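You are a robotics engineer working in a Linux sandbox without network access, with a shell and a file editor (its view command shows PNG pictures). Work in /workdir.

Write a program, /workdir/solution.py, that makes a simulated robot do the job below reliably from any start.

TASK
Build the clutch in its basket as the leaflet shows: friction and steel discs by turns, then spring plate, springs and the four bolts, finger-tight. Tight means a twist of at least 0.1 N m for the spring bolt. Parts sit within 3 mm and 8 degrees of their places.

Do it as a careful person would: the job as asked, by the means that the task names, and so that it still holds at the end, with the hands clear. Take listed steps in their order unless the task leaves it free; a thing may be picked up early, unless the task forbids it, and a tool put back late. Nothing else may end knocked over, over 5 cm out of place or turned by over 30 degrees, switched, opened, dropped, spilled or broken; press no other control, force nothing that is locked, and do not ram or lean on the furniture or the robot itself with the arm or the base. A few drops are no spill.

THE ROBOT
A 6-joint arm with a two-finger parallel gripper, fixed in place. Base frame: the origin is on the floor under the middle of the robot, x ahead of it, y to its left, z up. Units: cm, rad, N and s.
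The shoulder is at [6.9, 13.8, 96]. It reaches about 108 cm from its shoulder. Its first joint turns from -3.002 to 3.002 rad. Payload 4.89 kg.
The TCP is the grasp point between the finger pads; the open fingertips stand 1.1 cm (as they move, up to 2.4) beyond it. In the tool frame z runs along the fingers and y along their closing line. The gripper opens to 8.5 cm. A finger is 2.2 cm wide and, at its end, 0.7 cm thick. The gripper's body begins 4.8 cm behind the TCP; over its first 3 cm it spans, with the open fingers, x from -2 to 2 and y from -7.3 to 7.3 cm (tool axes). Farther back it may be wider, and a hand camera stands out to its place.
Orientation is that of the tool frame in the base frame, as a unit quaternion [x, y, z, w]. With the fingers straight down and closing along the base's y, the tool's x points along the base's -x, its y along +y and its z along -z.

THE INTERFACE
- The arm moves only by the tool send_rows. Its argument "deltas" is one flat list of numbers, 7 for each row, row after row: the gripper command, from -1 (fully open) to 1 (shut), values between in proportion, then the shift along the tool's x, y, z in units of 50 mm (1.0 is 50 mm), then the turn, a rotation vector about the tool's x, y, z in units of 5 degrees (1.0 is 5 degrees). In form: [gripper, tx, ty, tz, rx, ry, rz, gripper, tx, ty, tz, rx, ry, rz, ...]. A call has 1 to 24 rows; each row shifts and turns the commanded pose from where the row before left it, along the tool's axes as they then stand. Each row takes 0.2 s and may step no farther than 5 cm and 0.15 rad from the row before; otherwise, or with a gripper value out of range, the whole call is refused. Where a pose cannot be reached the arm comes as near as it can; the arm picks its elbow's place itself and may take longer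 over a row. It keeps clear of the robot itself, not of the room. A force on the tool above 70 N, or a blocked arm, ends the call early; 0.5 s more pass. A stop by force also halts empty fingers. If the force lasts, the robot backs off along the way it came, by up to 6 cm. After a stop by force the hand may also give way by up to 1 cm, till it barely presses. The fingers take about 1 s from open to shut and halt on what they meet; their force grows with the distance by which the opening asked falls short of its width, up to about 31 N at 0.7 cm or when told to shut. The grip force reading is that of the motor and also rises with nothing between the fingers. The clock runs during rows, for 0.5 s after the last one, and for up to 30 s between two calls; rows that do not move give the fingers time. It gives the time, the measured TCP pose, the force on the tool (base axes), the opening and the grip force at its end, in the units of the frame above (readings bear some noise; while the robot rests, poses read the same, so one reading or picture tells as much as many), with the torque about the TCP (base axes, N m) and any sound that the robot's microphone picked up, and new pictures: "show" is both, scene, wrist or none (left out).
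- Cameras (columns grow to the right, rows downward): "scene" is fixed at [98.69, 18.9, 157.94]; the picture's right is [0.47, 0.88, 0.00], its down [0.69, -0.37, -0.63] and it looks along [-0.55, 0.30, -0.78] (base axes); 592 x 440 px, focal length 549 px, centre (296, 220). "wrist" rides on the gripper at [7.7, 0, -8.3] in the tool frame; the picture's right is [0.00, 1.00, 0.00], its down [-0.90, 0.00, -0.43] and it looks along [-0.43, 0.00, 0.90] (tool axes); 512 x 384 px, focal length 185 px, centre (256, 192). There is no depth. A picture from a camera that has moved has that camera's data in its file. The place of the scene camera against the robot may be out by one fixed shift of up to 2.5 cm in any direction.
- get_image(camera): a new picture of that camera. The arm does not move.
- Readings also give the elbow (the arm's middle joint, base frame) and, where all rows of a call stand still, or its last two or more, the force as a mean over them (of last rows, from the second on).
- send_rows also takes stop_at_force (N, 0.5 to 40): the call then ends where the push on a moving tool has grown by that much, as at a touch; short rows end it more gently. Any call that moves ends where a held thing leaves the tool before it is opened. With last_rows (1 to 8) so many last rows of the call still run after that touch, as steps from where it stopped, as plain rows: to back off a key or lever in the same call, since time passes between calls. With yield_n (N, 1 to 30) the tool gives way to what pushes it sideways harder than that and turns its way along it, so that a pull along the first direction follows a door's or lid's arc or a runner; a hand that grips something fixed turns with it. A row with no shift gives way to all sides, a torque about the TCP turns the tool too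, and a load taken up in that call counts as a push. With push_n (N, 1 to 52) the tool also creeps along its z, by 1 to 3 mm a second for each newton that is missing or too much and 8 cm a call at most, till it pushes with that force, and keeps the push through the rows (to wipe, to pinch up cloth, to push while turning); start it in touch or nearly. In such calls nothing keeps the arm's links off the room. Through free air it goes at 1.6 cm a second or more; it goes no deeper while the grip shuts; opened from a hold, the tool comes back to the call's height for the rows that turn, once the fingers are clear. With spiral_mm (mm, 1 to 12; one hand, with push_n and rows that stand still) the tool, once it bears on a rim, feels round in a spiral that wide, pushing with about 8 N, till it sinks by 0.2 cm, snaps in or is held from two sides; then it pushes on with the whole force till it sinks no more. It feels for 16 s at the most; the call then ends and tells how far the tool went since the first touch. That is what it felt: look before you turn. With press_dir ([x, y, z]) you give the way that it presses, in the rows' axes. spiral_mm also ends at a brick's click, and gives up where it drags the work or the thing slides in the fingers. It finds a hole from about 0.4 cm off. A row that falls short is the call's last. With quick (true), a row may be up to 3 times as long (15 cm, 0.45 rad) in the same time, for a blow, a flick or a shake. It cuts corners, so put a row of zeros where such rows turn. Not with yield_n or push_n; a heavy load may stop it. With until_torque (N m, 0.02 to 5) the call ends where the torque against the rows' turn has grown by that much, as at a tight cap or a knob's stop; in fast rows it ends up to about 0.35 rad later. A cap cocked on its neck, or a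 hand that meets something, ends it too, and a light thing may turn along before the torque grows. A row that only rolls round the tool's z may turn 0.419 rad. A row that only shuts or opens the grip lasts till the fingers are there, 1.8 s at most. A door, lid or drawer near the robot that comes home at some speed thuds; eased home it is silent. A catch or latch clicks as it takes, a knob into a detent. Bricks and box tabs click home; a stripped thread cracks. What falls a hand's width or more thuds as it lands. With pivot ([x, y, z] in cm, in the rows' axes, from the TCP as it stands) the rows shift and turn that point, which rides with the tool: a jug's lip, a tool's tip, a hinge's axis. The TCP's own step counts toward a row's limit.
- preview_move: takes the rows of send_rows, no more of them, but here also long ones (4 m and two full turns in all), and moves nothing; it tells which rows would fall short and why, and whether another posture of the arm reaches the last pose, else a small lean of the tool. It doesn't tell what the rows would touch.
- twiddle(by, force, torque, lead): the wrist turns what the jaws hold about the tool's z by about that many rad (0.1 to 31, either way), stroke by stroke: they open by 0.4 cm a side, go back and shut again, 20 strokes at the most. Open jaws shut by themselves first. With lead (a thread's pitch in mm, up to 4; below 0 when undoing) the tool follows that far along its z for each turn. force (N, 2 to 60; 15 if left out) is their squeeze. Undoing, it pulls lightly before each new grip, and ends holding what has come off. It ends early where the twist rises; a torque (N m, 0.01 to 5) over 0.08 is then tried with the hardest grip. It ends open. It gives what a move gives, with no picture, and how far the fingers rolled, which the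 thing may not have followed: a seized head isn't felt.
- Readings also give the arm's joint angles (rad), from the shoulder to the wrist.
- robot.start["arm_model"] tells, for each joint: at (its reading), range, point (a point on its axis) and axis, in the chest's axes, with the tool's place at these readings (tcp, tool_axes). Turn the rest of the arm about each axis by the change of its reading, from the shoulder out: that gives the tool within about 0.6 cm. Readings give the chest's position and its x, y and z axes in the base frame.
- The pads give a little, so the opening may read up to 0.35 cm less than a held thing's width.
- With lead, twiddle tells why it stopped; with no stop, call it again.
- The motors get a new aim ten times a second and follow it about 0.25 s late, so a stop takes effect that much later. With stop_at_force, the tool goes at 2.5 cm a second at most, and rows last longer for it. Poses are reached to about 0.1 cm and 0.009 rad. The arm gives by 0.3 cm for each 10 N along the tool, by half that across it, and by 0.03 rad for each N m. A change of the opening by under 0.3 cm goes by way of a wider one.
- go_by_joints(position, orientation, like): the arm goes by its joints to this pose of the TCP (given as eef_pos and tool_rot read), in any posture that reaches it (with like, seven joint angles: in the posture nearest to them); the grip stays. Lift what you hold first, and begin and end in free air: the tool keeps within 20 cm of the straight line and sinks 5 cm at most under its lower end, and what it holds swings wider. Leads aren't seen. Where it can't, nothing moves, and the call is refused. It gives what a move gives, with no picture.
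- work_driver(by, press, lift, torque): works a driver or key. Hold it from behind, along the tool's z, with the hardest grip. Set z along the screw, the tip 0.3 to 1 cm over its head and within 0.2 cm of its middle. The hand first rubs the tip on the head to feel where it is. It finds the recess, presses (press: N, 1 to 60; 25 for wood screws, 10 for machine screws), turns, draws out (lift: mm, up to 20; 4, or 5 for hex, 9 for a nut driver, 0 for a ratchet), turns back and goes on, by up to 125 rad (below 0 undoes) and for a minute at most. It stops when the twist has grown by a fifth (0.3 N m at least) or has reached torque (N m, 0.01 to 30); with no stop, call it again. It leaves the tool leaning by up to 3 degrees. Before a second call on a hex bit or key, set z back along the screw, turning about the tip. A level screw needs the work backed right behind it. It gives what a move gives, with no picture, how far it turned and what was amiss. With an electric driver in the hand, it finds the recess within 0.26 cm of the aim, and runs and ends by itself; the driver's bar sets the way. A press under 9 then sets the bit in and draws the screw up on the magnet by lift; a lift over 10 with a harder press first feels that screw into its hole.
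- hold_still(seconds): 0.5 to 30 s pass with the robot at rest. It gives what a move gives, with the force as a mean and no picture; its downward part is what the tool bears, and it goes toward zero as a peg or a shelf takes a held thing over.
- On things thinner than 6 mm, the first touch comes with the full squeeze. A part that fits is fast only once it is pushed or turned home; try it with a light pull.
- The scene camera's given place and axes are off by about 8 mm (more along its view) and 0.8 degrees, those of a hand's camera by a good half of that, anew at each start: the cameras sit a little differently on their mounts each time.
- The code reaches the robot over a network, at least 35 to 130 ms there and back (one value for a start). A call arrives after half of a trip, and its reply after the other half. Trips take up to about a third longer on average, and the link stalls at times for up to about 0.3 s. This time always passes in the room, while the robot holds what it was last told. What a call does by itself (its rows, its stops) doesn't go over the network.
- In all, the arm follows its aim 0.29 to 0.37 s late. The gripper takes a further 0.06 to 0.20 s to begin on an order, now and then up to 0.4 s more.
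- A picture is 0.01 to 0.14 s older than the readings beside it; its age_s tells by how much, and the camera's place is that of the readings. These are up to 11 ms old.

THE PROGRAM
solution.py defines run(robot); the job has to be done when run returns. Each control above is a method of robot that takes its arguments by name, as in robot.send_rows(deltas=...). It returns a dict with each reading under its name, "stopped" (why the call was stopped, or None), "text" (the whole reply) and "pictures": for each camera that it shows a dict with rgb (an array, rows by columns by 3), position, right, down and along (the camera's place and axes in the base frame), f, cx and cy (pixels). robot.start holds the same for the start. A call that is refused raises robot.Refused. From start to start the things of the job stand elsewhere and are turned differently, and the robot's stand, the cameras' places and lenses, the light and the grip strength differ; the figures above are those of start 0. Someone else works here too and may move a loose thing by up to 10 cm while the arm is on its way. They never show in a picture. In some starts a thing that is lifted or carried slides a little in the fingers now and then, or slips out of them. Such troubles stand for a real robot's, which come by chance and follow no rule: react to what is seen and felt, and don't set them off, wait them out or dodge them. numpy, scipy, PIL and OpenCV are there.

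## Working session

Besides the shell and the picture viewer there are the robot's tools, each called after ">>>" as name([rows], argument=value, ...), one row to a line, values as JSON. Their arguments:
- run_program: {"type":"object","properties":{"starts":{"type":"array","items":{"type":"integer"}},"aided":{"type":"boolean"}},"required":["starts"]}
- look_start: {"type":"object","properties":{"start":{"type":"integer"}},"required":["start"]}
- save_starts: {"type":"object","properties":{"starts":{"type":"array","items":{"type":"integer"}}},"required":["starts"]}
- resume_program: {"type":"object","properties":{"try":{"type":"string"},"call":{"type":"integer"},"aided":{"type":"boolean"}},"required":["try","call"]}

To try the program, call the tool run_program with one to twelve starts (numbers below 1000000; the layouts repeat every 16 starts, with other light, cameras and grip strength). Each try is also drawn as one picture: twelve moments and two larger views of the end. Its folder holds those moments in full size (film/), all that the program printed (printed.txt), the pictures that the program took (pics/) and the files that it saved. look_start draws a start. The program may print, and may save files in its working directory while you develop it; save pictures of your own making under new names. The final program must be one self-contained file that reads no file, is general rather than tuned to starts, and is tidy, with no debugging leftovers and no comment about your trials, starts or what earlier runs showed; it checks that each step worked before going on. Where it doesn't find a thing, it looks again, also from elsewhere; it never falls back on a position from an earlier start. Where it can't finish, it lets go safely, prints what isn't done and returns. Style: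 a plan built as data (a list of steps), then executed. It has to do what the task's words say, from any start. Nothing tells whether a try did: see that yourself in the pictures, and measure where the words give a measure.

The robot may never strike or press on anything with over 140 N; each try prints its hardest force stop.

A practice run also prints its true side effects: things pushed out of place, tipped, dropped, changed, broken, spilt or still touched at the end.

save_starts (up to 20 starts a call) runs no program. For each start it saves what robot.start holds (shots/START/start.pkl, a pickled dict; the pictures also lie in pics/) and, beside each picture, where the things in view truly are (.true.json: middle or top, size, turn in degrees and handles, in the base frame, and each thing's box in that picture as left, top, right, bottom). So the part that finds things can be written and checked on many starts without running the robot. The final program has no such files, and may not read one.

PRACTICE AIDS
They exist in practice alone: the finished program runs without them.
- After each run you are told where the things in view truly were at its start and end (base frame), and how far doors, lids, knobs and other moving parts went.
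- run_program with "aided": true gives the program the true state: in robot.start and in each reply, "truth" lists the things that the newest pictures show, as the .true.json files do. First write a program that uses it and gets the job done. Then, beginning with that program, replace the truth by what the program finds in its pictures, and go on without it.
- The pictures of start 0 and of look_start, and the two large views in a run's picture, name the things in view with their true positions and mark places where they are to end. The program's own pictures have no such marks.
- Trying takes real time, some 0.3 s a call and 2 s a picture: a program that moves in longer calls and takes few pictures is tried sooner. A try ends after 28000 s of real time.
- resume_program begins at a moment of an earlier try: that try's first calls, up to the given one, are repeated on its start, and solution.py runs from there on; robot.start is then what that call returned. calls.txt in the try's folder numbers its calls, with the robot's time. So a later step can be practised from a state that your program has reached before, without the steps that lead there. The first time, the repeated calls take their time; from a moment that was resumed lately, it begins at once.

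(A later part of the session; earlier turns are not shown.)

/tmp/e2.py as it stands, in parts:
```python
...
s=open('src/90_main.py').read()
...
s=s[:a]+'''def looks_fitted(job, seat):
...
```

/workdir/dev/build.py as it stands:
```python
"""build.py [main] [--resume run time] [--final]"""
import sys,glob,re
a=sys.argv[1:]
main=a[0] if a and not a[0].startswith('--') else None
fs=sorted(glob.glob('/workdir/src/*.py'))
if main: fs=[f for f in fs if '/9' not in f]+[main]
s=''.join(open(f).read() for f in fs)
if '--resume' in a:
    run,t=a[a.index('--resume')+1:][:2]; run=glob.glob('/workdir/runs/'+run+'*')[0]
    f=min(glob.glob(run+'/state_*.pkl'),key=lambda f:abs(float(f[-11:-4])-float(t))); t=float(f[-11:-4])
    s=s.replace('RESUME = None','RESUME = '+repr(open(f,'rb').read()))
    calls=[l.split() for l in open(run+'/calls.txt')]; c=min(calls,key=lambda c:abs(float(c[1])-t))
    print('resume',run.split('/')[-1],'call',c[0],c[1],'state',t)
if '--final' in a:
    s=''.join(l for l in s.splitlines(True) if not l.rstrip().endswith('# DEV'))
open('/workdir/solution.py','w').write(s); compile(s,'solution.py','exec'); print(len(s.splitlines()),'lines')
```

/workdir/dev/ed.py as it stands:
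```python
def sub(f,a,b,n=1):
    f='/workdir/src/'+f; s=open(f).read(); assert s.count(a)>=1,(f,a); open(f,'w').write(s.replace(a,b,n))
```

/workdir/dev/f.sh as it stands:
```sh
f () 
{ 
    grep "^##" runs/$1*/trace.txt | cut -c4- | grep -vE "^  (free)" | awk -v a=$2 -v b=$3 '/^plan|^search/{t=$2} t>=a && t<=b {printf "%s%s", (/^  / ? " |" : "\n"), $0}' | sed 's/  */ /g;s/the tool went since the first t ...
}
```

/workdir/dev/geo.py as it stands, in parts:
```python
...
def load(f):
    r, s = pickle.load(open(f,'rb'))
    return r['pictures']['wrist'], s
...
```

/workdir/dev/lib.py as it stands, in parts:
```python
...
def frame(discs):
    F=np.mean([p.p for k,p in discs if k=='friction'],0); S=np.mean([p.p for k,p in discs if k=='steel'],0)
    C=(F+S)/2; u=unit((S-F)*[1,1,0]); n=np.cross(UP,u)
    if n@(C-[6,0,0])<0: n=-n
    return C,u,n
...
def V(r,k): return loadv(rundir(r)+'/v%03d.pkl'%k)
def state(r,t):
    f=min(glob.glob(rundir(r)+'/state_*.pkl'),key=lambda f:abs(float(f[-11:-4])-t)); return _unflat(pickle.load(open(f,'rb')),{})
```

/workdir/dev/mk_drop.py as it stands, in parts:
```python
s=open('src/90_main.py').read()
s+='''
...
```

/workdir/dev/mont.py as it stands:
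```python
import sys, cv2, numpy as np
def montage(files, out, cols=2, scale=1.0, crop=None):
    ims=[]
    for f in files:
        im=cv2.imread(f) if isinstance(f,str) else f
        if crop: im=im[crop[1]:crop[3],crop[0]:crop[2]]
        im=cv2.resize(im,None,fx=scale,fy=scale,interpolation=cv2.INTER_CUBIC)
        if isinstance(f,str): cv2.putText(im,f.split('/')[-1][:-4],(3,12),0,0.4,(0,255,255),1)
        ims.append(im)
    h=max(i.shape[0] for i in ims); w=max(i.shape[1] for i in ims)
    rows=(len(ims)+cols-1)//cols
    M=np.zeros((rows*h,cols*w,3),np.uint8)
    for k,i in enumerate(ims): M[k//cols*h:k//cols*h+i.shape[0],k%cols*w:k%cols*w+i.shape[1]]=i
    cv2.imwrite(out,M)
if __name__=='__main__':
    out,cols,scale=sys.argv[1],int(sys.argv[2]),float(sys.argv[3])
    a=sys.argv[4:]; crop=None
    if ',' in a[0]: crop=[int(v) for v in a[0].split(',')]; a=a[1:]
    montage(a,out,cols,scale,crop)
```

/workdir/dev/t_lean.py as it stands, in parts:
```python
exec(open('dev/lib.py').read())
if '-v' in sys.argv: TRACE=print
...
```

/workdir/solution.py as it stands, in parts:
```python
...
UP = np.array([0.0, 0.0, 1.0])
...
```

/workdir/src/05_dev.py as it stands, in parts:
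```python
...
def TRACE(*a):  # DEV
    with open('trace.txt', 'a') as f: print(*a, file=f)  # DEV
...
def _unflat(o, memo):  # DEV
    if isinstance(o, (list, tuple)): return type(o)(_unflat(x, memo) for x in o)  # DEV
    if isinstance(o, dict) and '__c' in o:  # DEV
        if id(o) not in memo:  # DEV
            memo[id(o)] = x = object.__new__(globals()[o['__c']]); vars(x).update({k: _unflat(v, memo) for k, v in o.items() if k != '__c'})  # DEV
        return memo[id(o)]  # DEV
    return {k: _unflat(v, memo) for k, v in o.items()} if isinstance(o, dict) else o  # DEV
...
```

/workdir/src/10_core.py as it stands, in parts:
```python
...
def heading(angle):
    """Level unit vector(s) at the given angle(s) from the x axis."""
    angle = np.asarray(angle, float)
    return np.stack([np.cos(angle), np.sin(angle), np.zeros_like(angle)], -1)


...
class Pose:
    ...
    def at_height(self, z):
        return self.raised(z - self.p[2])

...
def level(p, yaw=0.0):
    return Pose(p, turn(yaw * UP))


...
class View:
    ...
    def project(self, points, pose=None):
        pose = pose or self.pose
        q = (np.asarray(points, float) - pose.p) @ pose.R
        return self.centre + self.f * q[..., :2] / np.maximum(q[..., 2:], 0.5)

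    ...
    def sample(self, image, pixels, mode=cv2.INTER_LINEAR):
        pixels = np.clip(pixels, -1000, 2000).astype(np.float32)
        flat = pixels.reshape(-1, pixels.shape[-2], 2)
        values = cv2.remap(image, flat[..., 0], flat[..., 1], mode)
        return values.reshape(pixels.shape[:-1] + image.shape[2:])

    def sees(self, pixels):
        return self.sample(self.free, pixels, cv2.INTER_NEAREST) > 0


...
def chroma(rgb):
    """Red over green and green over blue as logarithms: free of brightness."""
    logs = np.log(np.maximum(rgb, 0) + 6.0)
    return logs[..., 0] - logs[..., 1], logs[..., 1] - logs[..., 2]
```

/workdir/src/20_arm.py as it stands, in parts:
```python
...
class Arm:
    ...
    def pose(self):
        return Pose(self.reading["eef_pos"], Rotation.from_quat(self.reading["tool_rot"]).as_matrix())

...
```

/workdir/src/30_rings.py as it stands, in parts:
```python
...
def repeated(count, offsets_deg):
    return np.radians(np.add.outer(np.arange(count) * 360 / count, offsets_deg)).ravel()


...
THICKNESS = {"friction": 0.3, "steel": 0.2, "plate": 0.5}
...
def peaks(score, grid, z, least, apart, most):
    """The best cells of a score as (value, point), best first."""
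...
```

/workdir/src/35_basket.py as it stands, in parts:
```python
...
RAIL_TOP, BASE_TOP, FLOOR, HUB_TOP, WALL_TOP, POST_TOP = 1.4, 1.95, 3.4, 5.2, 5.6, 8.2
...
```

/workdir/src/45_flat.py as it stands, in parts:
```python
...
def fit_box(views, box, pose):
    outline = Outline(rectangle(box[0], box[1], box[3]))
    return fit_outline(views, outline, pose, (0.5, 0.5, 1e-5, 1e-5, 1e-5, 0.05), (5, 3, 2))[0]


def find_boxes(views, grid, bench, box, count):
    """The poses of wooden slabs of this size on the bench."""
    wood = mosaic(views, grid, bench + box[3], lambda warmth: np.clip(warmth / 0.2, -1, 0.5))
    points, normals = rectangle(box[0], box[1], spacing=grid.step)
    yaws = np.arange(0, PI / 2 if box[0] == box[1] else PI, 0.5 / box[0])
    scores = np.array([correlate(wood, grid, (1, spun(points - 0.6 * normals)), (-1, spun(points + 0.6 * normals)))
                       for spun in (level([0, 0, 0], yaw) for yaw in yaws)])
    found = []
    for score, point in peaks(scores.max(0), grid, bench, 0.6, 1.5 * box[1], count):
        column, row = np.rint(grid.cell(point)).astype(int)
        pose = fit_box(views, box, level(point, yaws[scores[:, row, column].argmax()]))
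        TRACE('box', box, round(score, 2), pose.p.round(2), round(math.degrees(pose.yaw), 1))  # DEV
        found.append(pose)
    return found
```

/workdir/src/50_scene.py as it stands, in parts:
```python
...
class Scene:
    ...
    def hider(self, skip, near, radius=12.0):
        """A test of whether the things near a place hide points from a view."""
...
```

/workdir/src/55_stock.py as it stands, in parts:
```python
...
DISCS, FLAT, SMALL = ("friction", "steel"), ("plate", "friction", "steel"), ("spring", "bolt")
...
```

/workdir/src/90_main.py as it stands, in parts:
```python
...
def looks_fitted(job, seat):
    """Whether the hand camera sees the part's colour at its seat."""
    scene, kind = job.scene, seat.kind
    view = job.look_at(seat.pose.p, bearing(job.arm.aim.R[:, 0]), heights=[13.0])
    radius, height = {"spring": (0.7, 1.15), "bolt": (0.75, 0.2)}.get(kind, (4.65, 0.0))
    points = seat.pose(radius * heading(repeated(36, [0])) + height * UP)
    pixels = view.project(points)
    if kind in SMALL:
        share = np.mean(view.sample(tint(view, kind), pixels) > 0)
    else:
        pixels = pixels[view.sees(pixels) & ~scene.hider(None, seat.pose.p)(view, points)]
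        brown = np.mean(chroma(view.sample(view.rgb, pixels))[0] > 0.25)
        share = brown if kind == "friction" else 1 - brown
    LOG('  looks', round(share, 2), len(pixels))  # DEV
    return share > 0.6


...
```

>>> run_program(starts=[71,72,74,76,77,79])

```text
start 71: the program ran to its end; ended at 1053 s after 372 calls; force stops 0; side effects: none; picture: runs/033_start71/film.png
truly, at the start (base frame, cm): friction disc middle [18.1, 61.1, 75.5], turned 1.0 degrees; toothed steel disc middle [57.7, 61.1, 75.5], turned 10.0 degrees; friction disc middle [3.7, 60.8, 75.5], turned 23.0 degrees; toothed steel disc middle [72.1, 61.9, 75.5], turned 24.0 degrees; friction disc middle [17.8, 75.5, 75.5], turned 45.0 degrees; toothed steel disc middle [56.9, 75.5, 75.5], turned 38.0 degrees; friction disc middle [3.4, 75.2, 75.5], turned 67.0 degrees; spring plate middle [65.3, 73.6, 76.6], turned -14.0 degrees; clutch spring middle [22.0, 59.4, 76.9], turned 6.0 degrees; clutch spring middle [38.3, 68.0, 75.2], turned -94.0 degrees; clutch spring middle [41.9, 69.0, 74.8], turned 178.0 degrees; clutch spring middle [48.1, 71.4, 74.8], turned -93.0 degrees; spring bolt middle [31.1, 52.3, 75.1], turned 126.0 degrees; spring bolt middle [35.7, 57.9, 75.8], turned 0.0 degrees; spring bolt middle [35.5, 53.6, 75.1], turned -46.0 degrees; spring bolt middle [44.9, 57.9, 75.8], turned 0.0 degrees
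truly, at the end (base frame, cm): friction disc middle [38.0, 78.0, 79.0], turned 180.0 degrees; spring plate middle [38.0, 77.9, 80.2], turned 0.0 degrees; clutch spring middle [17.7, 73.2, 75.8], turned 7.0 degrees; clutch spring middle [38.3, 68.0, 75.2], turned -94.0 degrees; clutch spring middle [41.9, 69.0, 74.8], turned 178.0 degrees; clutch spring middle [48.1, 71.4, 74.8], turned -93.0 degrees; spring bolt middle [31.1, 52.3, 75.1], turned 126.0 degrees; spring bolt middle [35.7, 57.9, 75.8], turned 0.0 degrees; spring bolt middle [35.5, 53.6, 75.1], turned -46.0 degrees; spring bolt middle [44.9, 57.9, 75.8], turned 0.0 degrees; clutch leaflet middle [45.5, 99.1, 87.3], turned 5.0 degrees; bolt holder middle [38.0, 60.5, 75.4], turned 0.0 degrees; disc board middle [64.5, 68.7, 74.7], turned 3.0 degrees; disc board middle [10.7, 68.1, 74.7], turned 1.0 degrees
friction disc (layer 3): injected drop
friction disc (layer 3): the friction disc sits askew in the fingers
steel disc (layer 4): injected drop
spring plate: the arm was stopped: stopped in row 7: the held thing left the tool; the commanded pose is now the measured one
spring plate: the spring plate does not slide onto its place
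The clutch is built.

start 72: the program ran to its end; ended at 669 s after 250 calls; force stops 0; side effects: none; picture: runs/033_start72/film.png
truly, at the start (base frame, cm): friction disc middle [19.5, 48.3, 75.5], turned -2.0 degrees; toothed steel disc middle [58.1, 48.6, 75.5], turned 8.0 degrees; friction disc middle [5.1, 48.7, 75.5], turned 20.0 degrees; toothed steel disc middle [72.5, 48.7, 75.5], turned 22.0 degrees; friction disc middle [19.9, 62.7, 75.5], turned 42.0 degrees; toothed steel disc middle [57.9, 63.0, 75.5], turned 36.0 degrees; friction disc middle [5.5, 63.1, 75.5], turned 64.0 degrees; spring plate middle [75.1, 65.3, 76.4], turned -91.0 degrees; clutch spring middle [24.6, 53.3, 75.8], turned 24.0 degrees; clutch spring middle [33.3, 56.8, 77.2], turned -145.0 degrees; clutch spring middle [40.3, 53.9, 74.8], turned 179.0 degrees; clutch spring middle [51.6, 56.2, 75.8], turned -96.0 degrees; spring bolt middle [32.7, 41.8, 75.8], turned -1.0 degrees; spring bolt middle [37.3, 41.7, 75.8], turned -1.0 degrees; spring bolt middle [41.9, 41.6, 75.8], turned -1.0 degrees; spring bolt middle [46.5, 41.5, 75.8], turned -1.0 degrees
truly, at the end (base frame, cm): friction disc middle [37.9, 63.0, 78.0], turned 60.0 degrees; friction disc middle [38.1, 63.0, 79.0], turned -60.0 degrees; spring plate middle [38.0, 63.0, 80.2], turned 180.0 degrees; clutch spring middle [24.6, 53.3, 75.8], turned 24.0 degrees; clutch spring middle [33.3, 56.8, 77.2], turned -145.0 degrees; clutch spring middle [40.3, 53.9, 74.8], turned 179.0 degrees; clutch spring middle [51.6, 56.2, 75.8], turned -96.0 degrees; spring bolt middle [32.7, 41.8, 75.8], turned -1.0 degrees; spring bolt middle [37.3, 41.7, 75.8], turned -1.0 degrees; spring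 bolt middle [41.9, 41.6, 75.8], turned -1.0 degrees; spring bolt middle [46.5, 41.5, 75.8], turned -1.0 degrees; clutch leaflet middle [35.8, 86.0, 87.3], turned -11.0 degrees; bolt holder middle [39.6, 44.3, 75.4], turned -1.0 degrees; disc board middle [12.5, 55.7, 74.7], turned -2.0 degrees; disc board middle [65.2, 55.9, 74.7], turned 1.0 degrees
steel disc (layer 2): injected drop
friction disc (layer 3): injected drop
spring plate: injected drop
The clutch is built.

start 74: the program ran to its end; ended at 649 s after 237 calls; force stops 0; side effects: none; picture: runs/033_start74/film.png
truly, at the start (base frame, cm): friction disc middle [24.1, 54.2, 75.5], turned 0.0 degrees; toothed steel disc middle [62.6, 60.7, 75.5], turned 6.0 degrees; friction disc middle [9.7, 54.2, 75.5], turned 22.0 degrees; toothed steel disc middle [77.0, 60.3, 75.5], turned 20.0 degrees; friction disc middle [24.1, 68.6, 75.5], turned 44.0 degrees; toothed steel disc middle [63.0, 75.1, 75.5], turned 34.0 degrees; friction disc middle [9.7, 68.6, 75.5], turned 66.0 degrees; spring plate middle [71.1, 75.7, 76.6], turned 78.0 degrees; clutch spring middle [27.4, 54.1, 76.8], turned 21.0 degrees; clutch spring middle [39.4, 63.2, 75.2], turned -151.0 degrees; clutch spring middle [48.0, 64.3, 75.2], turned 87.0 degrees; clutch spring middle [53.9, 60.3, 74.8], turned 87.0 degrees; spring bolt middle [36.6, 46.6, 75.1], turned -14.0 degrees; spring bolt middle [40.7, 52.9, 75.8], turned 0.0 degrees; spring bolt middle [44.7, 48.0, 75.1], turned 164.0 degrees; spring bolt middle [56.3, 50.1, 75.1], turned -76.0 degrees
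truly, at the end (base frame, cm): friction disc middle [43.1, 73.1, 79.0], turned -60.0 degrees; friction disc middle [43.0, 73.0, 78.5], turned -120.0 degrees; spring plate middle [43.0, 73.0, 80.2], turned 90.0 degrees; clutch spring middle [29.1, 54.1, 75.4], turned 88.0 degrees; clutch spring middle [39.4, 63.2, 75.2], turned -151.0 degrees; clutch spring middle [48.2, 63.9, 75.2], turned 88.0 degrees; clutch spring middle [53.9, 60.3, 74.8], turned 87.0 degrees; spring bolt middle [36.6, 46.6, 75.1], turned -14.0 degrees; spring bolt middle [40.7, 52.9, 75.8], turned 0.0 degrees; spring bolt middle [44.7, 48.0, 75.1], turned 164.0 degrees; spring bolt middle [56.3, 50.1, 75.1], turned -76.0 degrees; clutch leaflet middle [32.2, 93.5, 87.3], turned 3.0 degrees; bolt holder middle [43.0, 55.5, 75.4], turned 0.0 degrees; disc board middle [70.0, 67.7, 74.7], turned -1.0 degrees; disc board middle [16.9, 61.4, 74.7], turned 0.0 degrees
friction disc (layer 1): injected drop
steel disc (layer 2): injected drop
The clutch is built.

start 76: the program ran to its end; ended at 637 s after 230 calls; force stops 0; side effects: none; picture: runs/033_start76/film.png
truly, at the start (base frame, cm): friction disc middle [23.8, 56.0, 75.5], turned 4.0 degrees; toothed steel disc middle [61.3, 57.8, 75.5], turned 7.0 degrees; friction disc middle [9.4, 55.0, 75.5], turned 26.0 degrees; toothed steel disc middle [75.7, 57.8, 75.5], turned 21.0 degrees; friction disc middle [22.9, 70.3, 75.5], turned 48.0 degrees; toothed steel disc middle [61.3, 72.2, 75.5], turned 35.0 degrees; friction disc middle [8.5, 69.4, 75.5], turned 70.0 degrees; spring plate middle [65.2, 75.8, 76.6], turned 62.0 degrees; clutch spring middle [29.6, 53.2, 75.8], turned -48.0 degrees; clutch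 spring middle [40.9, 62.9, 75.2], turned 85.0 degrees; clutch spring middle [45.3, 57.9, 77.1], turned 0.0 degrees; clutch spring middle [55.7, 54.8, 75.8], turned -156.0 degrees; spring bolt middle [43.8, 46.7, 75.1], turned 0.0 degrees; spring bolt middle [38.6, 48.5, 75.1], turned -83.0 degrees; spring bolt middle [49.3, 46.9, 75.1], turned -152.0 degrees; spring bolt middle [58.8, 47.6, 75.1], turned -87.0 degrees
truly, at the end (base frame, cm): friction disc middle [43.0, 73.0, 79.0], turned -59.0 degrees; spring plate middle [43.0, 73.0, 80.2], turned 90.0 degrees; clutch spring middle [22.9, 68.1, 75.8], turned -50.0 degrees; clutch spring middle [40.9, 62.9, 75.2], turned 85.0 degrees; clutch spring middle [45.3, 57.9, 77.1], turned 0.0 degrees; clutch spring middle [55.7, 54.8, 75.8], turned -156.0 degrees; spring bolt middle [43.8, 46.7, 75.1], turned 0.0 degrees; spring bolt middle [38.6, 48.5, 75.1], turned -83.0 degrees; spring bolt middle [49.3, 46.9, 75.1], turned -152.0 degrees; spring bolt middle [58.8, 47.6, 75.1], turned -87.0 degrees; bolt holder middle [43.0, 55.5, 75.4], turned 0.0 degrees; clutch leaflet middle [39.5, 97.8, 87.3], turned -2.0 degrees; disc board middle [68.5, 65.0, 74.7], turned 0.0 degrees; disc board middle [16.1, 62.7, 74.7], turned 4.0 degrees
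friction disc (layer 1): injected drop
steel disc (layer 4): injected drop
The clutch is built.

start 77: the program ran to its end; ended at 513 s after 202 calls; force stops 0; side effects: none; picture: runs/033_start77/film.png
truly, at the start (base frame, cm): friction disc middle [19.2, 56.7, 75.5], turned 2.0 degrees; toothed steel disc middle [56.1, 59.2, 75.5], turned 7.0 degrees; friction disc middle [4.8, 56.2, 75.5], turned 24.0 degrees; toothed steel disc middle [70.5, 59.1, 75.5], turned 21.0 degrees; friction disc middle [18.6, 71.1, 75.5], turned 46.0 degrees; toothed steel disc middle [56.2, 73.6, 75.5], turned 35.0 degrees; friction disc middle [4.2, 70.6, 75.5], turned 68.0 degrees; spring plate middle [68.4, 79.6, 76.4], turned -95.0 degrees; clutch spring middle [28.8, 62.7, 75.2], turned -114.0 degrees; clutch spring middle [35.7, 57.9, 77.1], turned 0.0 degrees; clutch spring middle [37.4, 63.7, 75.2], turned -22.0 degrees; clutch spring middle [50.5, 64.7, 75.8], turned 68.0 degrees; spring bolt middle [29.7, 48.5, 75.1], turned -5.0 degrees; spring bolt middle [35.7, 52.9, 75.8], turned 0.0 degrees; spring bolt middle [40.3, 52.9, 75.8], turned 0.0 degrees; spring bolt middle [49.4, 48.2, 75.1], turned 172.0 degrees
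truly, at the end (base frame, cm): friction disc middle [38.0, 73.1, 79.0], turned -60.0 degrees; friction disc middle [38.1, 73.0, 77.5], turned 120.0 degrees; spring plate middle [38.0, 73.0, 80.2], turned -90.0 degrees; clutch spring middle [28.8, 62.7, 75.2], turned -114.0 degrees; clutch spring middle [35.7, 57.9, 77.1], turned 0.0 degrees; clutch spring middle [37.4, 63.7, 75.2], turned -22.0 degrees; clutch spring middle [50.5, 64.7, 75.8], turned 68.0 degrees; spring bolt middle [29.7, 48.5, 75.1], turned -5.0 degrees; spring bolt middle [35.7, 52.9, 75.8], turned 0.0 degrees; spring bolt middle [40.3, 52.9, 75.8], turned 0.0 degrees; spring bolt middle [49.4, 48.2, 75.1], turned 172.0 degrees; clutch leaflet middle [38.3, 95.9, 87.3], turned -6.0 degrees; bolt holder middle [38.0, 55.5, 75.4], turned 0.0 degrees; disc board middle [63.4, 66.3, 74.7], turned 0.0 degrees; disc board middle [11.7, 63.6, 74.7], turned 2.0 degrees
friction disc (layer 1): injected drop
steel disc (layer 4): injected drop
The clutch is built.

start 79: the program ran to its end; ended at 648 s after 254 calls; force stops 0; side effects: none; picture: runs/033_start79/film.png
truly, at the start (base frame, cm): friction disc middle [22.7, 49.1, 75.5], turned 1.0 degrees; toothed steel disc middle [62.6, 47.2, 75.5], turned 8.0 degrees; friction disc middle [8.3, 48.8, 75.5], turned 23.0 degrees; toothed steel disc middle [77.0, 47.5, 75.5], turned 22.0 degrees; friction disc middle [22.4, 63.5, 75.5], turned 45.0 degrees; toothed steel disc middle [62.3, 61.6, 75.5], turned 36.0 degrees; friction disc middle [8.0, 63.2, 75.5], turned 67.0 degrees; spring plate middle [79.5, 58.7, 76.4], turned 149.0 degrees; clutch spring middle [38.6, 52.6, 74.8], turned 1.0 degrees; clutch spring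 middle [40.7, 47.9, 77.1], turned 0.0 degrees; clutch spring middle [47.5, 52.6, 75.2], turned -150.0 degrees; clutch spring middle [52.9, 53.2, 75.2], turned -153.0 degrees; spring bolt middle [36.1, 42.9, 75.8], turned 0.0 degrees; spring bolt middle [40.7, 42.9, 75.8], turned 0.0 degrees; spring bolt middle [34.9, 37.9, 75.1], turned -111.0 degrees; spring bolt middle [49.9, 42.9, 75.8], turned 0.0 degrees
truly, at the end (base frame, cm): friction disc middle [43.1, 63.0, 78.0], turned 0.0 degrees; friction disc middle [43.0, 63.0, 79.0], turned -60.0 degrees; spring plate middle [43.0, 63.0, 80.2], turned 180.0 degrees; clutch spring middle [38.6, 52.6, 74.8], turned 1.0 degrees; clutch spring middle [40.7, 47.9, 77.1], turned 0.0 degrees; clutch spring middle [47.5, 52.6, 75.2], turned -150.0 degrees; clutch spring middle [52.9, 53.2, 75.2], turned -153.0 degrees; spring bolt middle [36.1, 42.9, 75.8], turned 0.0 degrees; spring bolt middle [40.7, 42.9, 75.8], turned 0.0 degrees; spring bolt middle [34.9, 37.9, 75.1], turned -111.0 degrees; spring bolt middle [49.9, 42.9, 75.8], turned 0.0 degrees; clutch leaflet middle [53.0, 85.8, 87.3], turned 3.0 degrees; bolt holder middle [43.0, 45.5, 75.4], turned 0.0 degrees; disc board middle [69.6, 54.5, 74.7], turned 1.0 degrees; disc board middle [15.3, 56.2, 74.7], turned 1.0 degrees
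friction disc (layer 1): injected drop
steel disc (layer 6): injected drop
spring plate: injected drop
The clutch is built.
```

```bash
cd /workdir && . dev/f.sh; f 033_start71 150 1100 520; echo; for s in 72 74 76 77 79; do echo; echo == $s; grep -E "^## (DROP|search|trouble)" runs/033_start$s/trace.txt | cut -c4-220; done
```

```text
search 194.0 {'friction': 3, 'steel': 2, 'plate': 1, 'spring': 4, 'bolt': 4} [('friction', array([-4. , 0.6, 5.7]), 30)]
plan 194.0 friction [-4. 0.6 5.7] basket 5.9 w 1.95 lean 30 0 tilt 0 [] | refit friction [-0.04 0.01 0. ] tilt 30 30.0 share 0.81 0.93
plan 232.7 friction [-4. 0.6 5.7] basket 5.0 w 1.95 lean 30 0 tilt 0 [] | took [0.03 0.08 0.02] 1.96 | in hand [0.05 0.01 0.12] [ -5.4 -2. -15.9] 0.71 1.96
trouble: the friction disc sits askew in the fingers | looks 0.11 35
search 294.2 {'friction': 3, 'steel': 2, 'plate': 1, 'spring': 4, 'bolt': 3} [('friction', array([-4. , 0.6, 5.7]), 30)]
search 345.0 {'friction': 3, 'steel': 2, 'plate': 1, 'spring': 4, 'bolt': 4} [('friction', array([-4. , 0.6, 5.7]), 30)]
plan 345.0 friction [-4. 0.6 5.7] basket 6.4 w 1.95 lean 30 0 tilt 0 [] | refit friction [ 0. 0.02 -0.01] tilt 30 30.4 share 0.86 1.01
plan 383.7 friction [-4. 0.6 5.7] basket 6.4 w 1.95 lean 30 0 tilt 0 [] | took [ 0.06 -0.03 -0.01] 1.93 | in hand [ 0.06 0.05 -0.06] [ 0.4 0. -0.9] 0.87 1.93 | looks 0.69 35 | stack -0.21
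plan 421.8 steel [ 34.1 -16. 1.6] basket 0.8 w 1.42 | refit steel [-0.04 -0.03 0. ] tilt 0 0.0 share 0.97 1.05
plan 429.2 steel [ 34. -16. 1.6] basket 0.8 w 1.42 | took [-0.01 0.09 -0.09] 1.42
DROP steel [ 3.7 -1.3 10.7]
trouble: injected drop | looks 0.42 36
search 480.2 {'friction': 2, 'steel': 2, 'plate': 1, 'spring': 4, 'bolt': 2} [('steel', array([ 7.5, -0.4, 3.6]), 43)]
search 531.0 {'friction': 2, 'steel': 2, 'plate': 1, 'spring': 4, 'bolt': 4} [('steel', array([ 7.5, -0.4, 3.7]), 43)]
plan 531.0 steel [ 7.5 -0.4 3.7] rest 14.6 w 1.42 lean 24 20 tilt 0 [] | refit steel [-0.01 -0.01 -0.02] tilt 43 42.7 share 0.95 1.02
plan 571.2 steel [ 7.5 -0.5 3.6] rest 14.6 w 1.42 lean 24 20 tilt 0 [] | took [0.07 0.04 0.03] 1.35 | in hand [ 0.17 -0.19 -0.08] [-0.3 0.7 1.3] 0.94 1.35
plan 596.8 steel [ 19.7 -16.8 1.6] basket 0.7 w 1.42 | refit steel [0.07 0.03 0. ] tilt 0 0.0 share 0.95 1.02
plan 607.8 steel [ 19.8 -16.8 1.6] basket 0.7 w 1.42 | took [-0.12 0.04 0.05] 1.4 | in hand [-0. -0.19 -0.04] [-0.1 0.4 1. ] 0.83 1.4 | looks 1.0 36 | stack -0.27
plan 643.3 friction [-34.4 -17.2 1.7] basket 0.7 w 1.95 | refit friction [-0.04 -0.01 0. ] tilt 0 0.0 share 0.81 0.91
plan 649.9 friction [-34.4 -17.2 1.7] basket 0.6 w 1.95 | took [ 0.06 -0. 0.03] 1.92 | in hand [-0.05 -0.19 -0.02] [-0.2 0. -0.2] 0.92 1.92 | looks 0.72 36 | stack -0.08
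plan 684.9 steel [18.8 -2.5 1.6] basket 0.7 w 1.42 lean 0 0 tilt 0 ['plate']
plan 684.9 plate [27.2 -4.3 1.9] rest 10.7 w 2.2 lean 14 14 tilt 0 [] | refit plate [ 0.06 -0.02 0. ] tilt 0 0.0 share 0.73 0.75
plan 691.2 plate [27.3 -4.3 1.9] rest 10.7 w 2.2 lean 14 14 tilt 0 [] | took [0.1 0.06 0.07] 2.2 | in hand [ 0.07 -0.07 0.05] [ 0.6 -1.7 -0.2] 0.82 2.2
plan 712.7 steel [18.8 -2.5 1.6] basket 0.7 w 1.42 | refit steel [ 0.03 -0. 0. ] tilt 0 0.0 share 0.99 1.08
plan 720.4 steel [18.9 -2.5 1.6] basket 0.7 w 1.42 | took [-0.04 0.02 0.05] 1.44 | in hand [-0.01 -0.19 0.06] [-0.3 -0.2 2.2] 0.81 1.44 | looks 1.0 36 | stack -0.04
plan 753.3 friction [-19.9 -16.8 1.7] basket 1.0 w 1.22 lean 0 0 tilt 0 ['spring']
plan 753.3 spring [-16. -18.6 2.9] rest 10.0 w 1.65 | refit spring [-0.01 0.02 -0.03] tilt 0 0.0 share 0.73 0.97
plan 762.1 spring [-16. -18.6 2.9] rest 10.0 w 1.65 | took [-0.11 -0.09 0.02] 1.68 | in hand [-0.11 0. 0. ] [-0. 0. 0.] 0.45 1.68
plan 781.0 friction [-19.9 -16.8 1.7] basket 1.0 w 1.22 | refit friction [ 0.04 -0.05 0. ] tilt 0 0.0 share 0.79 0.89
plan 788.6 friction [-19.9 -16.9 1.7] basket 1.0 w 1.22 | took [-0.07 -0.1 0.04] 1.21 | in hand [0.12 0.07 0.03] [-0. -0.1 0. ] 0.97 1.21 | looks 0.75 36 | stack -0.01
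plan 820.4 plate [ 19.6 -16.9 1.9] basket 1.9 w 2.2 | refit plate [ 0.01 -0.08 0. ] tilt 0 0.0 share 0.78 0.77
plan 826.4 plate [ 19.6 -16.9 1.9] basket 1.9 w 2.2 | took [-0.08 0.07 -0.04] 2.19
trouble: the arm was stopped: stopped in row 7: the held thing left the tool; the commanded pose is now the measured one | looks 0.14 36
search 874.8 {'friction': 0, 'steel': 0, 'plate': 1, 'spring': 4, 'bolt': 4} []
plan 874.8 plate [ 19. -17.3 1.9] basket 1.9 w 2.2 | refit plate [-0.03 0.04 0. ] tilt 0 0.0 share 0.79 0.82
plan 910.9 plate [ 19. -17.3 1.9] basket 1.9 w 2.2 | took [-0.05 0.1 0.03] 2.2 | in hand [ 0.02 -0.16 0.1 ] [ 6.7 -0.8 1.3] 0.63 2.2 | lowered 3.3 [0.1, 0.4, 0.0] | press {} [] | lowered 3.35 [0.4, -2.4, 8.0] | press {'sp': 3} [': [0.11, 0.13, -1.28]'] | lowered 2.1 [0.7, 0.2, 0.5] | press {} [] | lowered 2.08 [0.6, -2.3, 7.2] | press {'sp': 5} [': [-0.02, -0.07, -1.37]'] | lowered 0.71 [0.1, -0.4, 1.9] | press {} []
trouble: the spring plate does not slide onto its place | looks 0.22 36
search 982.0 {'friction': 0, 'steel': 0, 'plate': 1, 'spring': 4, 'bolt': 4} []
plan 982.0 plate [ 19.9 -17. 1.9] basket 1.9 w 2.2 | refit plate [-0.07 0.01 0. ] tilt 0 0.0 share 0.8 0.86
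plan 1013.3 plate [ 19.9 -17. 1.9] basket 1.9 w 2.2 | took [-0.1 0.03 -0.01] 2.22 | in hand [-0.07 -0.1 -0.12] [ 0.2 -0.3 -0.2] 0.85 2.22 | lowered 1.36 [0.3, 0.7, 0.1] | press {} [] | lowered 1.36 [-0.7, -1.5, 7.3] | press {'sp': 3} [': [0.05, -0.01, -1.52]'] | lowered -0.15 [1.0, 0.3, 1.2] | looks 1.0 36 | stack -0.03


== 72
DROP steel [ 2.6 -0.8 10.9]
trouble: injected drop
search 134.4 {'friction': 3, 'steel': 3, 'plate': 1, 'spring': 4, 'bolt': 4} [('steel', array([ 8.2, -3. ,  3.4]), 38)]
DROP friction [-5.8 -4.6 11. ]
trouble: injected drop
search 266.6 {'friction': 3, 'steel': 2, 'plate': 1, 'spring': 4, 'bolt': 4} [('friction', array([-5.9, -6.8,  3.6]), 35)]
DROP plate [ 6.4  0.2 11.5]
trouble: injected drop
search 568.7 {'friction': 0, 'steel': 0, 'plate': 1, 'spring': 4, 'bolt': 4} [('plate', array([8.7, 0.5, 3.8]), 42)]

== 74
DROP friction [-1.7  0.  10.9]
trouble: injected drop
search 98.7 {'friction': 4, 'steel': 3, 'plate': 1, 'spring': 4, 'bolt': 4} [('friction', array([-4.3,  0.7,  5.7]), 18)]
DROP steel [ 3.5 -3.8 10.8]
trouble: injected drop
search 227.6 {'friction': 3, 'steel': 3, 'plate': 1, 'spring': 4, 'bolt': 3} [('steel', array([ 3.2, -4.2,  5.2]), 34)]
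search 278.7 {'friction': 3, 'steel': 3, 'plate': 1, 'spring': 4, 'bolt': 4} [('steel', array([ 3.2, -4.2,  5.2]), 34)]

== 76
DROP friction [-7.2 -2.2 10.8]
trouble: injected drop
search 103.9 {'friction': 4, 'steel': 3, 'plate': 1, 'spring': 4, 'bolt': 4} [('friction', array([-7.9, -2.9,  3.7]), 36)]
DROP steel [ 0.6 -0.3 10.8]
trouble: injected drop
search 371.6 {'friction': 2, 'steel': 1, 'plate': 1, 'spring': 4, 'bolt': 2} []
search 415.3 {'friction': 2, 'steel': 1, 'plate': 1, 'spring': 4, 'bolt': 4} []

== 77
DROP friction [ 0.1  0.  10.8]
trouble: injected drop
search 111.7 {'friction': 3, 'steel': 3, 'plate': 1, 'spring': 4, 'bolt': 4} []
DROP steel [ 0.7 -0.3 10.9]
trouble: injected drop
search 293.9 {'friction': 2, 'steel': 1, 'plate': 1, 'spring': 4, 'bolt': 4} []

== 79
DROP friction [-7.4 -1.1 10.7]
trouble: injected drop
search 95.8 {'friction': 4, 'steel': 3, 'plate': 1, 'spring': 4, 'bolt': 4} [('friction', array([-11.8,   0.6,   1.7]), 9)]
DROP steel [ 1.6 -0.8 10.8]
trouble: injected drop
search 381.1 {'friction': 1, 'steel': 1, 'plate': 1, 'spring': 4, 'bolt': 4} [('steel', array([ 3.6, -0.7,  6. ]), 44)]
DROP plate [ 0.7 -0.  11.6]
trouble: injected drop
search 578.0 {'friction': 0, 'steel': 0, 'plate': 1, 'spring': 4, 'bolt': 4} [('plate', array([0.8, 0. , 8.7]), 1)]
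```

```bash
cd /workdir && cat > /tmp/l.py <<'EOF'
import glob,collections,numpy as np
D=collections.defaultdict(list)
for f in sorted(glob.glob('runs/0[23]*/trace.txt')):
    kind=None; L=[l[3:].strip() for l in open(f) if l.startswith('##')]; tr=False
    for i,l in enumerate(L):
        w=l.split()
        if w[0]=='plan':
            tr=False
            if 'basket' in w: kind=w[2]
        if w[0]=='trouble:': tr=True
        if w[0]=='looks' and '[' not in l and len(w)==3: D[kind,tr].append((float(w[1]),int(w[2]),f[5:16]))
for k,v in sorted(D.items(),key=str):
    v.sort(); print(k,len(v),'low',v[:4],'high',v[-3:],'minpix',min(x[1] for x in v))
EOF
python3 /tmp/l.py
```

```text
('bolt', False) 95 low [(0.81, 36, '023_start49'), (0.94, 36, '022_start43'), (1.0, 36, '022_start41'), (1.0, 36, '022_start41')] high [(1.0, 36, '031_start75'), (1.0, 36, '031_start75'), (1.0, 36, '031_start75')] minpix 36
('bolt', True) 31 low [(0.0, 36, '027_start60'), (0.0, 36, '027_start60'), (0.0, 36, '027_start60'), (0.0, 36, '027_start60')] high [(1.0, 36, '028_start60'), (1.0, 36, '028_start60'), (1.0, 36, '030_start60')] minpix 36
('friction', False) 144 low [(0.29, 35, '032_start74'), (0.34, 35, '032_start74'), (0.42, 36, '032_start74'), (0.63, 35, '027_start60')] high [(0.97, 36, '032_start72'), (0.97, 36, '033_start72'), (1.0, 36, '032_start72')] minpix 34
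('friction', True) 33 low [(0.0, 15, '032_start74'), (0.0, 35, '022_start44'), (0.0, 35, '022_start47'), (0.0, 35, '022_start47')] high [(0.46, 35, '032_start74'), (0.63, 35, '033_start77'), (0.89, 36, '022_start45')] minpix 15
('plate', False) 6 low [(1.0, 36, '033_start71'), (1.0, 36, '033_start72'), (1.0, 36, '033_start74'), (1.0, 36, '033_start76')] high [(1.0, 36, '033_start76'), (1.0, 36, '033_start77'), (1.0, 36, '033_start79')] minpix 36
('plate', True) 4 low [(0.08, 36, '033_start72'), (0.14, 36, '033_start71'), (0.22, 36, '033_start71'), (0.97, 36, '033_start79')] high [(0.14, 36, '033_start71'), (0.22, 36, '033_start71'), (0.97, 36, '033_start79')] minpix 36
('spring', False) 97 low [(0.94, 36, '027_start55'), (0.97, 36, '027_start60'), (1.0, 36, '022_start41'), (1.0, 36, '022_start41')] high [(1.0, 36, '031_start75'), (1.0, 36, '031_start75'), (1.0, 36, '031_start75')] minpix 36
('spring', True) 32 low [(0.0, 36, '022_start46'), (0.0, 36, '022_start46'), (0.0, 36, '027_start52'), (0.0, 36, '027_start52')] high [(0.0, 36, '031_start70'), (0.0, 36, '031_start75'), (0.0, 36, '031_start75')] minpix 36
('steel', False) 105 low [(0.19, 36, '032_start66'), (0.77, 35, '032_start72'), (1.0, 34, '022_start44'), (1.0, 34, '023_start57')] high [(1.0, 36, '033_start77'), (1.0, 36, '033_start79'), (1.0, 36, '033_start79')] minpix 34
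('steel', True) 23 low [(0.0, 36, '032_start67'), (0.0, 36, '033_start76'), (0.0, 36, '033_start77'), (0.03, 35, '033_start72')] high [(1.0, 34, '032_start72'), (1.0, 36, '032_start67'), (1.0, 36, '033_start77')] minpix 34
```

```bash
cd /workdir && cat > /tmp/l2.py <<'EOF'
exec(open('dev/lib.py').read())
import collections
D=collections.defaultdict(list)
for f in sorted(glob.glob('runs/02[2378]*/trace.txt')+glob.glob('runs/03[13]*/trace.txt')):
    r=f.split('/')[1]; L=[l.strip() for l in open(f)]; kind=None; k=None
    states=sorted(glob.glob('runs/'+r+'/state_*.pkl'))
    for i,l in enumerate(L):
        w=l.split()
        if w[0]=='picture': k=int(w[1]); t=float(w[2])
        if w[0]!='##': continue
        if w[1]=='plan' and 'basket' in w: kind=w[3]
        if w[1]=='trouble:': kind=None
        if w[1]=='looks' and kind in DISCS:
            sc=_unflat(pickle.load(open(max(s for s in states if float(s[-11:-4])<t),'rb')),{}).scene
            z=sc.z+FLOOR+sum(THICKNESS[p.kind] for p in sc.fitted)+THICKNESS[kind]
            v=V(r,k); pts=sc.frame.at_height(z)(4.65*heading(repeated(97,[0]))); px=v.project(pts)
            px=px[v.sees(px)&~sc.hider(None,pts.mean(0))(v,pts)]; c=chroma(v.sample(v.rgb,px))[0]
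            D[kind].append((round(float(np.mean(c>0.25)),2),round(float(np.mean(c>0.18)),2),round(float(np.median(c)),2),r))
for k,v in D.items():
    v.sort(); print(k,len(v),v[:6],v[-4:])
EOF
python3 /tmp/l2.py
```

```text
friction 123 [(0.75, 0.85, 0.51, '023_start50'), (0.76, 0.87, 0.49, '023_start49'), (0.77, 0.87, 0.5, '031_start65'), (0.78, 0.88, 0.49, '027_start56'), (0.78, 0.88, 0.51, '027_start52'), (0.78, 0.9, 0.49, '028_start52')] [(0.97, 1.0, 0.52, '022_start41'), (0.98, 1.0, 0.51, '027_start55'), (0.99, 1.0, 0.5, '033_start72'), (1.0, 1.0, 0.49, '027_start55')]
steel 91 [(0.0, 0.0, -0.01, '033_start72'), (0.0, 0.0, -0.01, '033_start72'), (0.0, 0.0, -0.01, '033_start72'), (0.0, 0.0, 0.0, '022_start45'), (0.0, 0.0, 0.0, '022_start45'), (0.0, 0.0, 0.0, '033_start76')] [(0.0, 0.0, 0.04, '027_start56'), (0.0, 0.0, 0.04, '031_start75'), (0.0, 0.0, 0.05, '031_start75'), (0.0, 0.0, 0.05, '033_start79')]
```

```bash
cd /workdir && cat > /tmp/e4.py <<'EOF'
exec(open('dev/ed.py').read())
sub('90_main.py','''heading(repeated(36, [0])) + height * UP)''','''heading(repeated(97, [0])) + height * UP)''')
sub('90_main.py','''share = brown if kind == "friction" else 1 - brown''','''share = brown if kind == "friction" else 1 - 2 * brown''')
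EOF
python3 /tmp/e4.py && python3 dev/build.py --final && awk 'length>120{print FILENAME": "FNR": "length}' solution.py; python3 -m pyflakes solution.py 2>&1 | head; python3 - <<'EOF'
import ast,re,collections
s=open('/workdir/solution.py').read(); t=ast.parse(s)
names=set()
for n in ast.walk(t):
    if isinstance(n,(ast.FunctionDef,ast.ClassDef)): names.add(n.name)
    if isinstance(n,ast.Name) and isinstance(n.ctx,ast.Store): names.add(n.id)
    if isinstance(n,ast.Attribute) and isinstance(n.ctx,ast.Store): names.add(n.attr)
    if isinstance(n,ast.arg): names.add(n.arg)
print([n for n in names if len(re.findall(r'\b'+n+r'\b',s))<2])
# unused locals
for f in ast.walk(t):
    if isinstance(f,ast.FunctionDef):
        st={n.id for n in ast.walk(f) if isinstance(n,ast.Name) and isinstance(n.ctx,ast.Store)}|{a.arg for a in f.args.args}
        ld={n.id for n in ast.walk(f) if isinstance(n,ast.Name) and isinstance(n.ctx,ast.Load)}
        u=st-ld-{'_','self'}
        if u: print(f.name,u)
EOF
sed -n 40,176p src/40_small.py
```

```text
2081 lines
python3.13: No module named pyflakes
['__matmul__', '__call__']
find_boxes {'score'}
    return [np.vstack([outer * RIM + z * UP for z in heights]) for _, outer, *heights in SHAPES[kind]]


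def hulls(view, pieces, pose):
    """The convex outline of each piece in the picture."""
    corners = [view.project(pose(piece)) for piece in pieces]
    return [c[cv2.convexHull(c.astype(np.float32), returnPoints=False)[:, 0]] for c in corners]


def beyond(outlines, pixels):
    """How many pixels outside the outlines each pixel lies; below zero inside."""
    distances = []
    for corners in outlines:
        normals = unit(np.roll(corners, -1, 0) - corners)[:, ::-1] * [1, -1]
        distances.append((pixels @ normals.T - np.sum(normals * corners, 1)).max(1))
    return np.min(distances, 0)


def silhouette(view, kind, pose, margin=0):
    mask = np.zeros(view.free.shape, np.uint8)
    for corners in hulls(view, rims(kind), pose):
        cv2.fillConvexPoly(mask, np.rint(np.clip(corners, -2000, 2000) * 16).astype(np.int32), 1, shift=4)
    return cv2.dilate(mask, np.ones((2 * margin + 1,) * 2, np.uint8)) > 0


class Blots:
    """The patches of one part's colour in a picture, with their outer borders."""

    def __init__(self, view, kind, hidden=None):
        self.view, self.kind, self.hidden = view, kind, hidden
        self.free = view.free.copy()
        fine = cv2.resize(tint(view, kind), None, fx=3, fy=3, interpolation=cv2.INTER_LINEAR) > 0
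        fine = cv2.morphologyEx(fine.astype(np.uint8), cv2.MORPH_CLOSE, np.ones((7, 7), np.uint8))
        borders = [b for b in cv2.findContours(fine, cv2.RETR_EXTERNAL, cv2.CHAIN_APPROX_NONE)[0]
                   if cv2.contourArea(b) > 60]
        self.mask = cv2.drawContours(np.zeros_like(fine), borders, -1, 1, -1)[1::3, 1::3] * self.free
        self.borders = np.vstack([np.full((1, 2), -9.0)] + [(b[::4, 0] - 1) / 3 for b in borders])

    def scale(self, point):
        return self.view.f / max((point - self.view.pose.p) @ self.view.pose.axis, 1.0)

    def strike(self, pose, sought=None):
        """Takes a part that is accounted for out of the picture, except where the sought part is in front of it."""
        covered = silhouette(self.view, self.kind, pose, 2)
        if sought and self.scale(sought.p) > self.scale(pose.p):
            covered &= ~(silhouette(self.view, self.kind, sought, 2) & ~silhouette(self.view, self.kind, pose))
        self.mask[covered], self.free[covered] = 0, 0

    def border_near(self, pose, reach):
        pixels = self.borders[self.view.sample(self.free, self.borders[None], cv2.INTER_NEAREST)[0] > 0]
        pixels = pixels[beyond(hulls(self.view, rims(self.kind), pose), pixels) < reach * self.scale(pose.p)]
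        if self.hidden and len(pixels):
            rays, eye = self.view.rays(pixels), self.view.pose.p
            pixels = pixels[~self.hidden(self.view, eye + rays * (rays @ (pose.p - eye) - 0.3)[:, None])]
        return pixels

    def middles(self):
        depth = cv2.distanceTransform(self.mask, cv2.DIST_L2, 3)
        depth = cv2.GaussianBlur(depth, (0, 0), 1.0)
        return np.argwhere((depth > 1.5) & (depth >= cv2.dilate(depth, np.ones((7, 7)))))[:, ::-1].astype(float)

    def overlap(self, pose):
        """Areas in square cm: the part's silhouette in view, its coloured share, and colour just outside it."""
        inside, around = (silhouette(self.view, self.kind, pose, m) & (self.free > 0) for m in (0, 3))
        counts = [inside.sum(), self.mask[inside].sum(), self.mask[around & ~inside].sum()]
        return np.array(counts, float) / self.scale(pose.p) ** 2


def fit_blots(blots, pose, spread=(1, 1, 1, 1, 1, 1e-5), reaches=(0.7, 0.3), axes=None):
    """Refines a spring's or bolt's pose; `spread` is its doubt along and about the axes. Also rates the fit."""
    spread, prior, pieces = np.array(spread, float), pose, rims(blots[0].kind)
    axes = np.kron(np.eye(2), pose.R if axes is None else axes)
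    so_far = np.zeros(6)
    for reach in reaches:
        seen = [(b.view, b.border_near(pose, reach), b.scale(pose.p)) for b in blots]
        seen = [entry for entry in seen if len(entry[1]) >= 6]
        if not seen:
            return pose, 0.0

        def residuals(x):
            trial = prior.nudged(axes @ ((so_far + x) * spread))
            misses = [beyond(hulls(view, pieces, trial), pixels) for view, pixels, _ in seen]
            return np.concatenate(misses + [np.tile(0.15 * (so_far + x), 16)])

        x = solve(residuals, 6, 3.0 * reach, 12)
        closeness = np.exp(-0.5 * residuals(x)[:-96] ** 2).mean()
        so_far = so_far + x
        pose = prior.nudged(axes @ (so_far * spread))
    whole, coloured, spilt = sum(b.overlap(pose) for b in blots)
    return pose, closeness * coloured / (whole + spilt + 1e-6)


def along_axis(point, axis):
    return Pose(point, turn(swing(UP, unit(axis))))


def fit_afresh(blots, point):
    """The best fit near a point, whichever way the part lies."""
    kind = blots[0].kind
    ring = heading(np.arange(6) * PI / 6) if kind == "spring" else heading(np.arange(8) * PI / 4) - 0.35 * UP
    axes = [UP, *ring] + [-UP] * (kind == "bolt")
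    nearest = sorted(blots, key=lambda b: -b.overlap(Pose(point))[1] * b.scale(point))[:3]
    trials = [fit_blots(nearest, along_axis(point, axis), reaches=(0.8,)) for axis in axes]
    best = sorted(trials, key=lambda trial: -trial[1])[:2]
    pose, rating = max((fit_blots(blots, pose) for pose, _ in best), key=lambda trial: trial[1])
    return along_axis(pose.p, -pose.axis if kind == "spring" and pose.axis[2] < 0 else pose.axis), rating


def find_small(views, kind, heights, allowed, known=(), hidden=None):
    """Every spring or bolt that two or more views agree on, as (pose, rating)."""
    blots, found = [Blots(view, kind, hidden) for view in views], []
    for pose in known:
        for b in blots:
            b.strike(pose)
    tried = []
    for _ in range(8):
        rays = [b.view.on_plane(b.middles(), z) for b in blots for z in heights]
        points = np.vstack(rays)
        points = points[allowed(points)]
        for point in tried:
            points = points[np.linalg.norm(points - point, axis=1) > 1.2]
        if not len(points):
            break
        votes = 0.0
        for b in blots:
            pixels = b.view.project(points)[None]
            colour = b.view.sample(cv2.GaussianBlur(b.mask.astype(np.float32), (0, 0), 2.0), pixels)[0]
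            votes = votes + (b.view.sample(b.free, pixels, cv2.INTER_NEAREST)[0] > 0) * (1.6 * colour - 0.6)
        if votes.max() < 1.15:
            break
        tried.append(points[votes.argmax()])
        pose, rating = fit_afresh(blots, tried[-1])
        if rating > 0.3 and heights[0] - 0.6 < pose.p[2] < heights[-1] + 0.6 and allowed(pose.p):
            found.append((pose, rating))
            for b in blots:
                b.strike(pose)
    return found
```

```bash
cd /workdir && cat > /tmp/e5.py <<'EOF'
exec(open('dev/ed.py').read())
sub('45_flat.py','for score, point in peaks(scores.max(0)','for _, point in peaks(scores.max(0)')
sub('45_flat.py','''        pose = fit_box(views, box, level(point, yaws[scores[:, row, column].argmax()]))
        TRACE('box', box, round(score, 2), pose.p.round(2), round(math.degrees(pose.yaw), 1))  # DEV
        found.append(pose)
''','''        found.append(fit_box(views, box, level(point, yaws[scores[:, row, column].argmax()])))
''')
EOF
python3 /tmp/e5.py && python3 dev/build.py
```

```text
2139 lines
```

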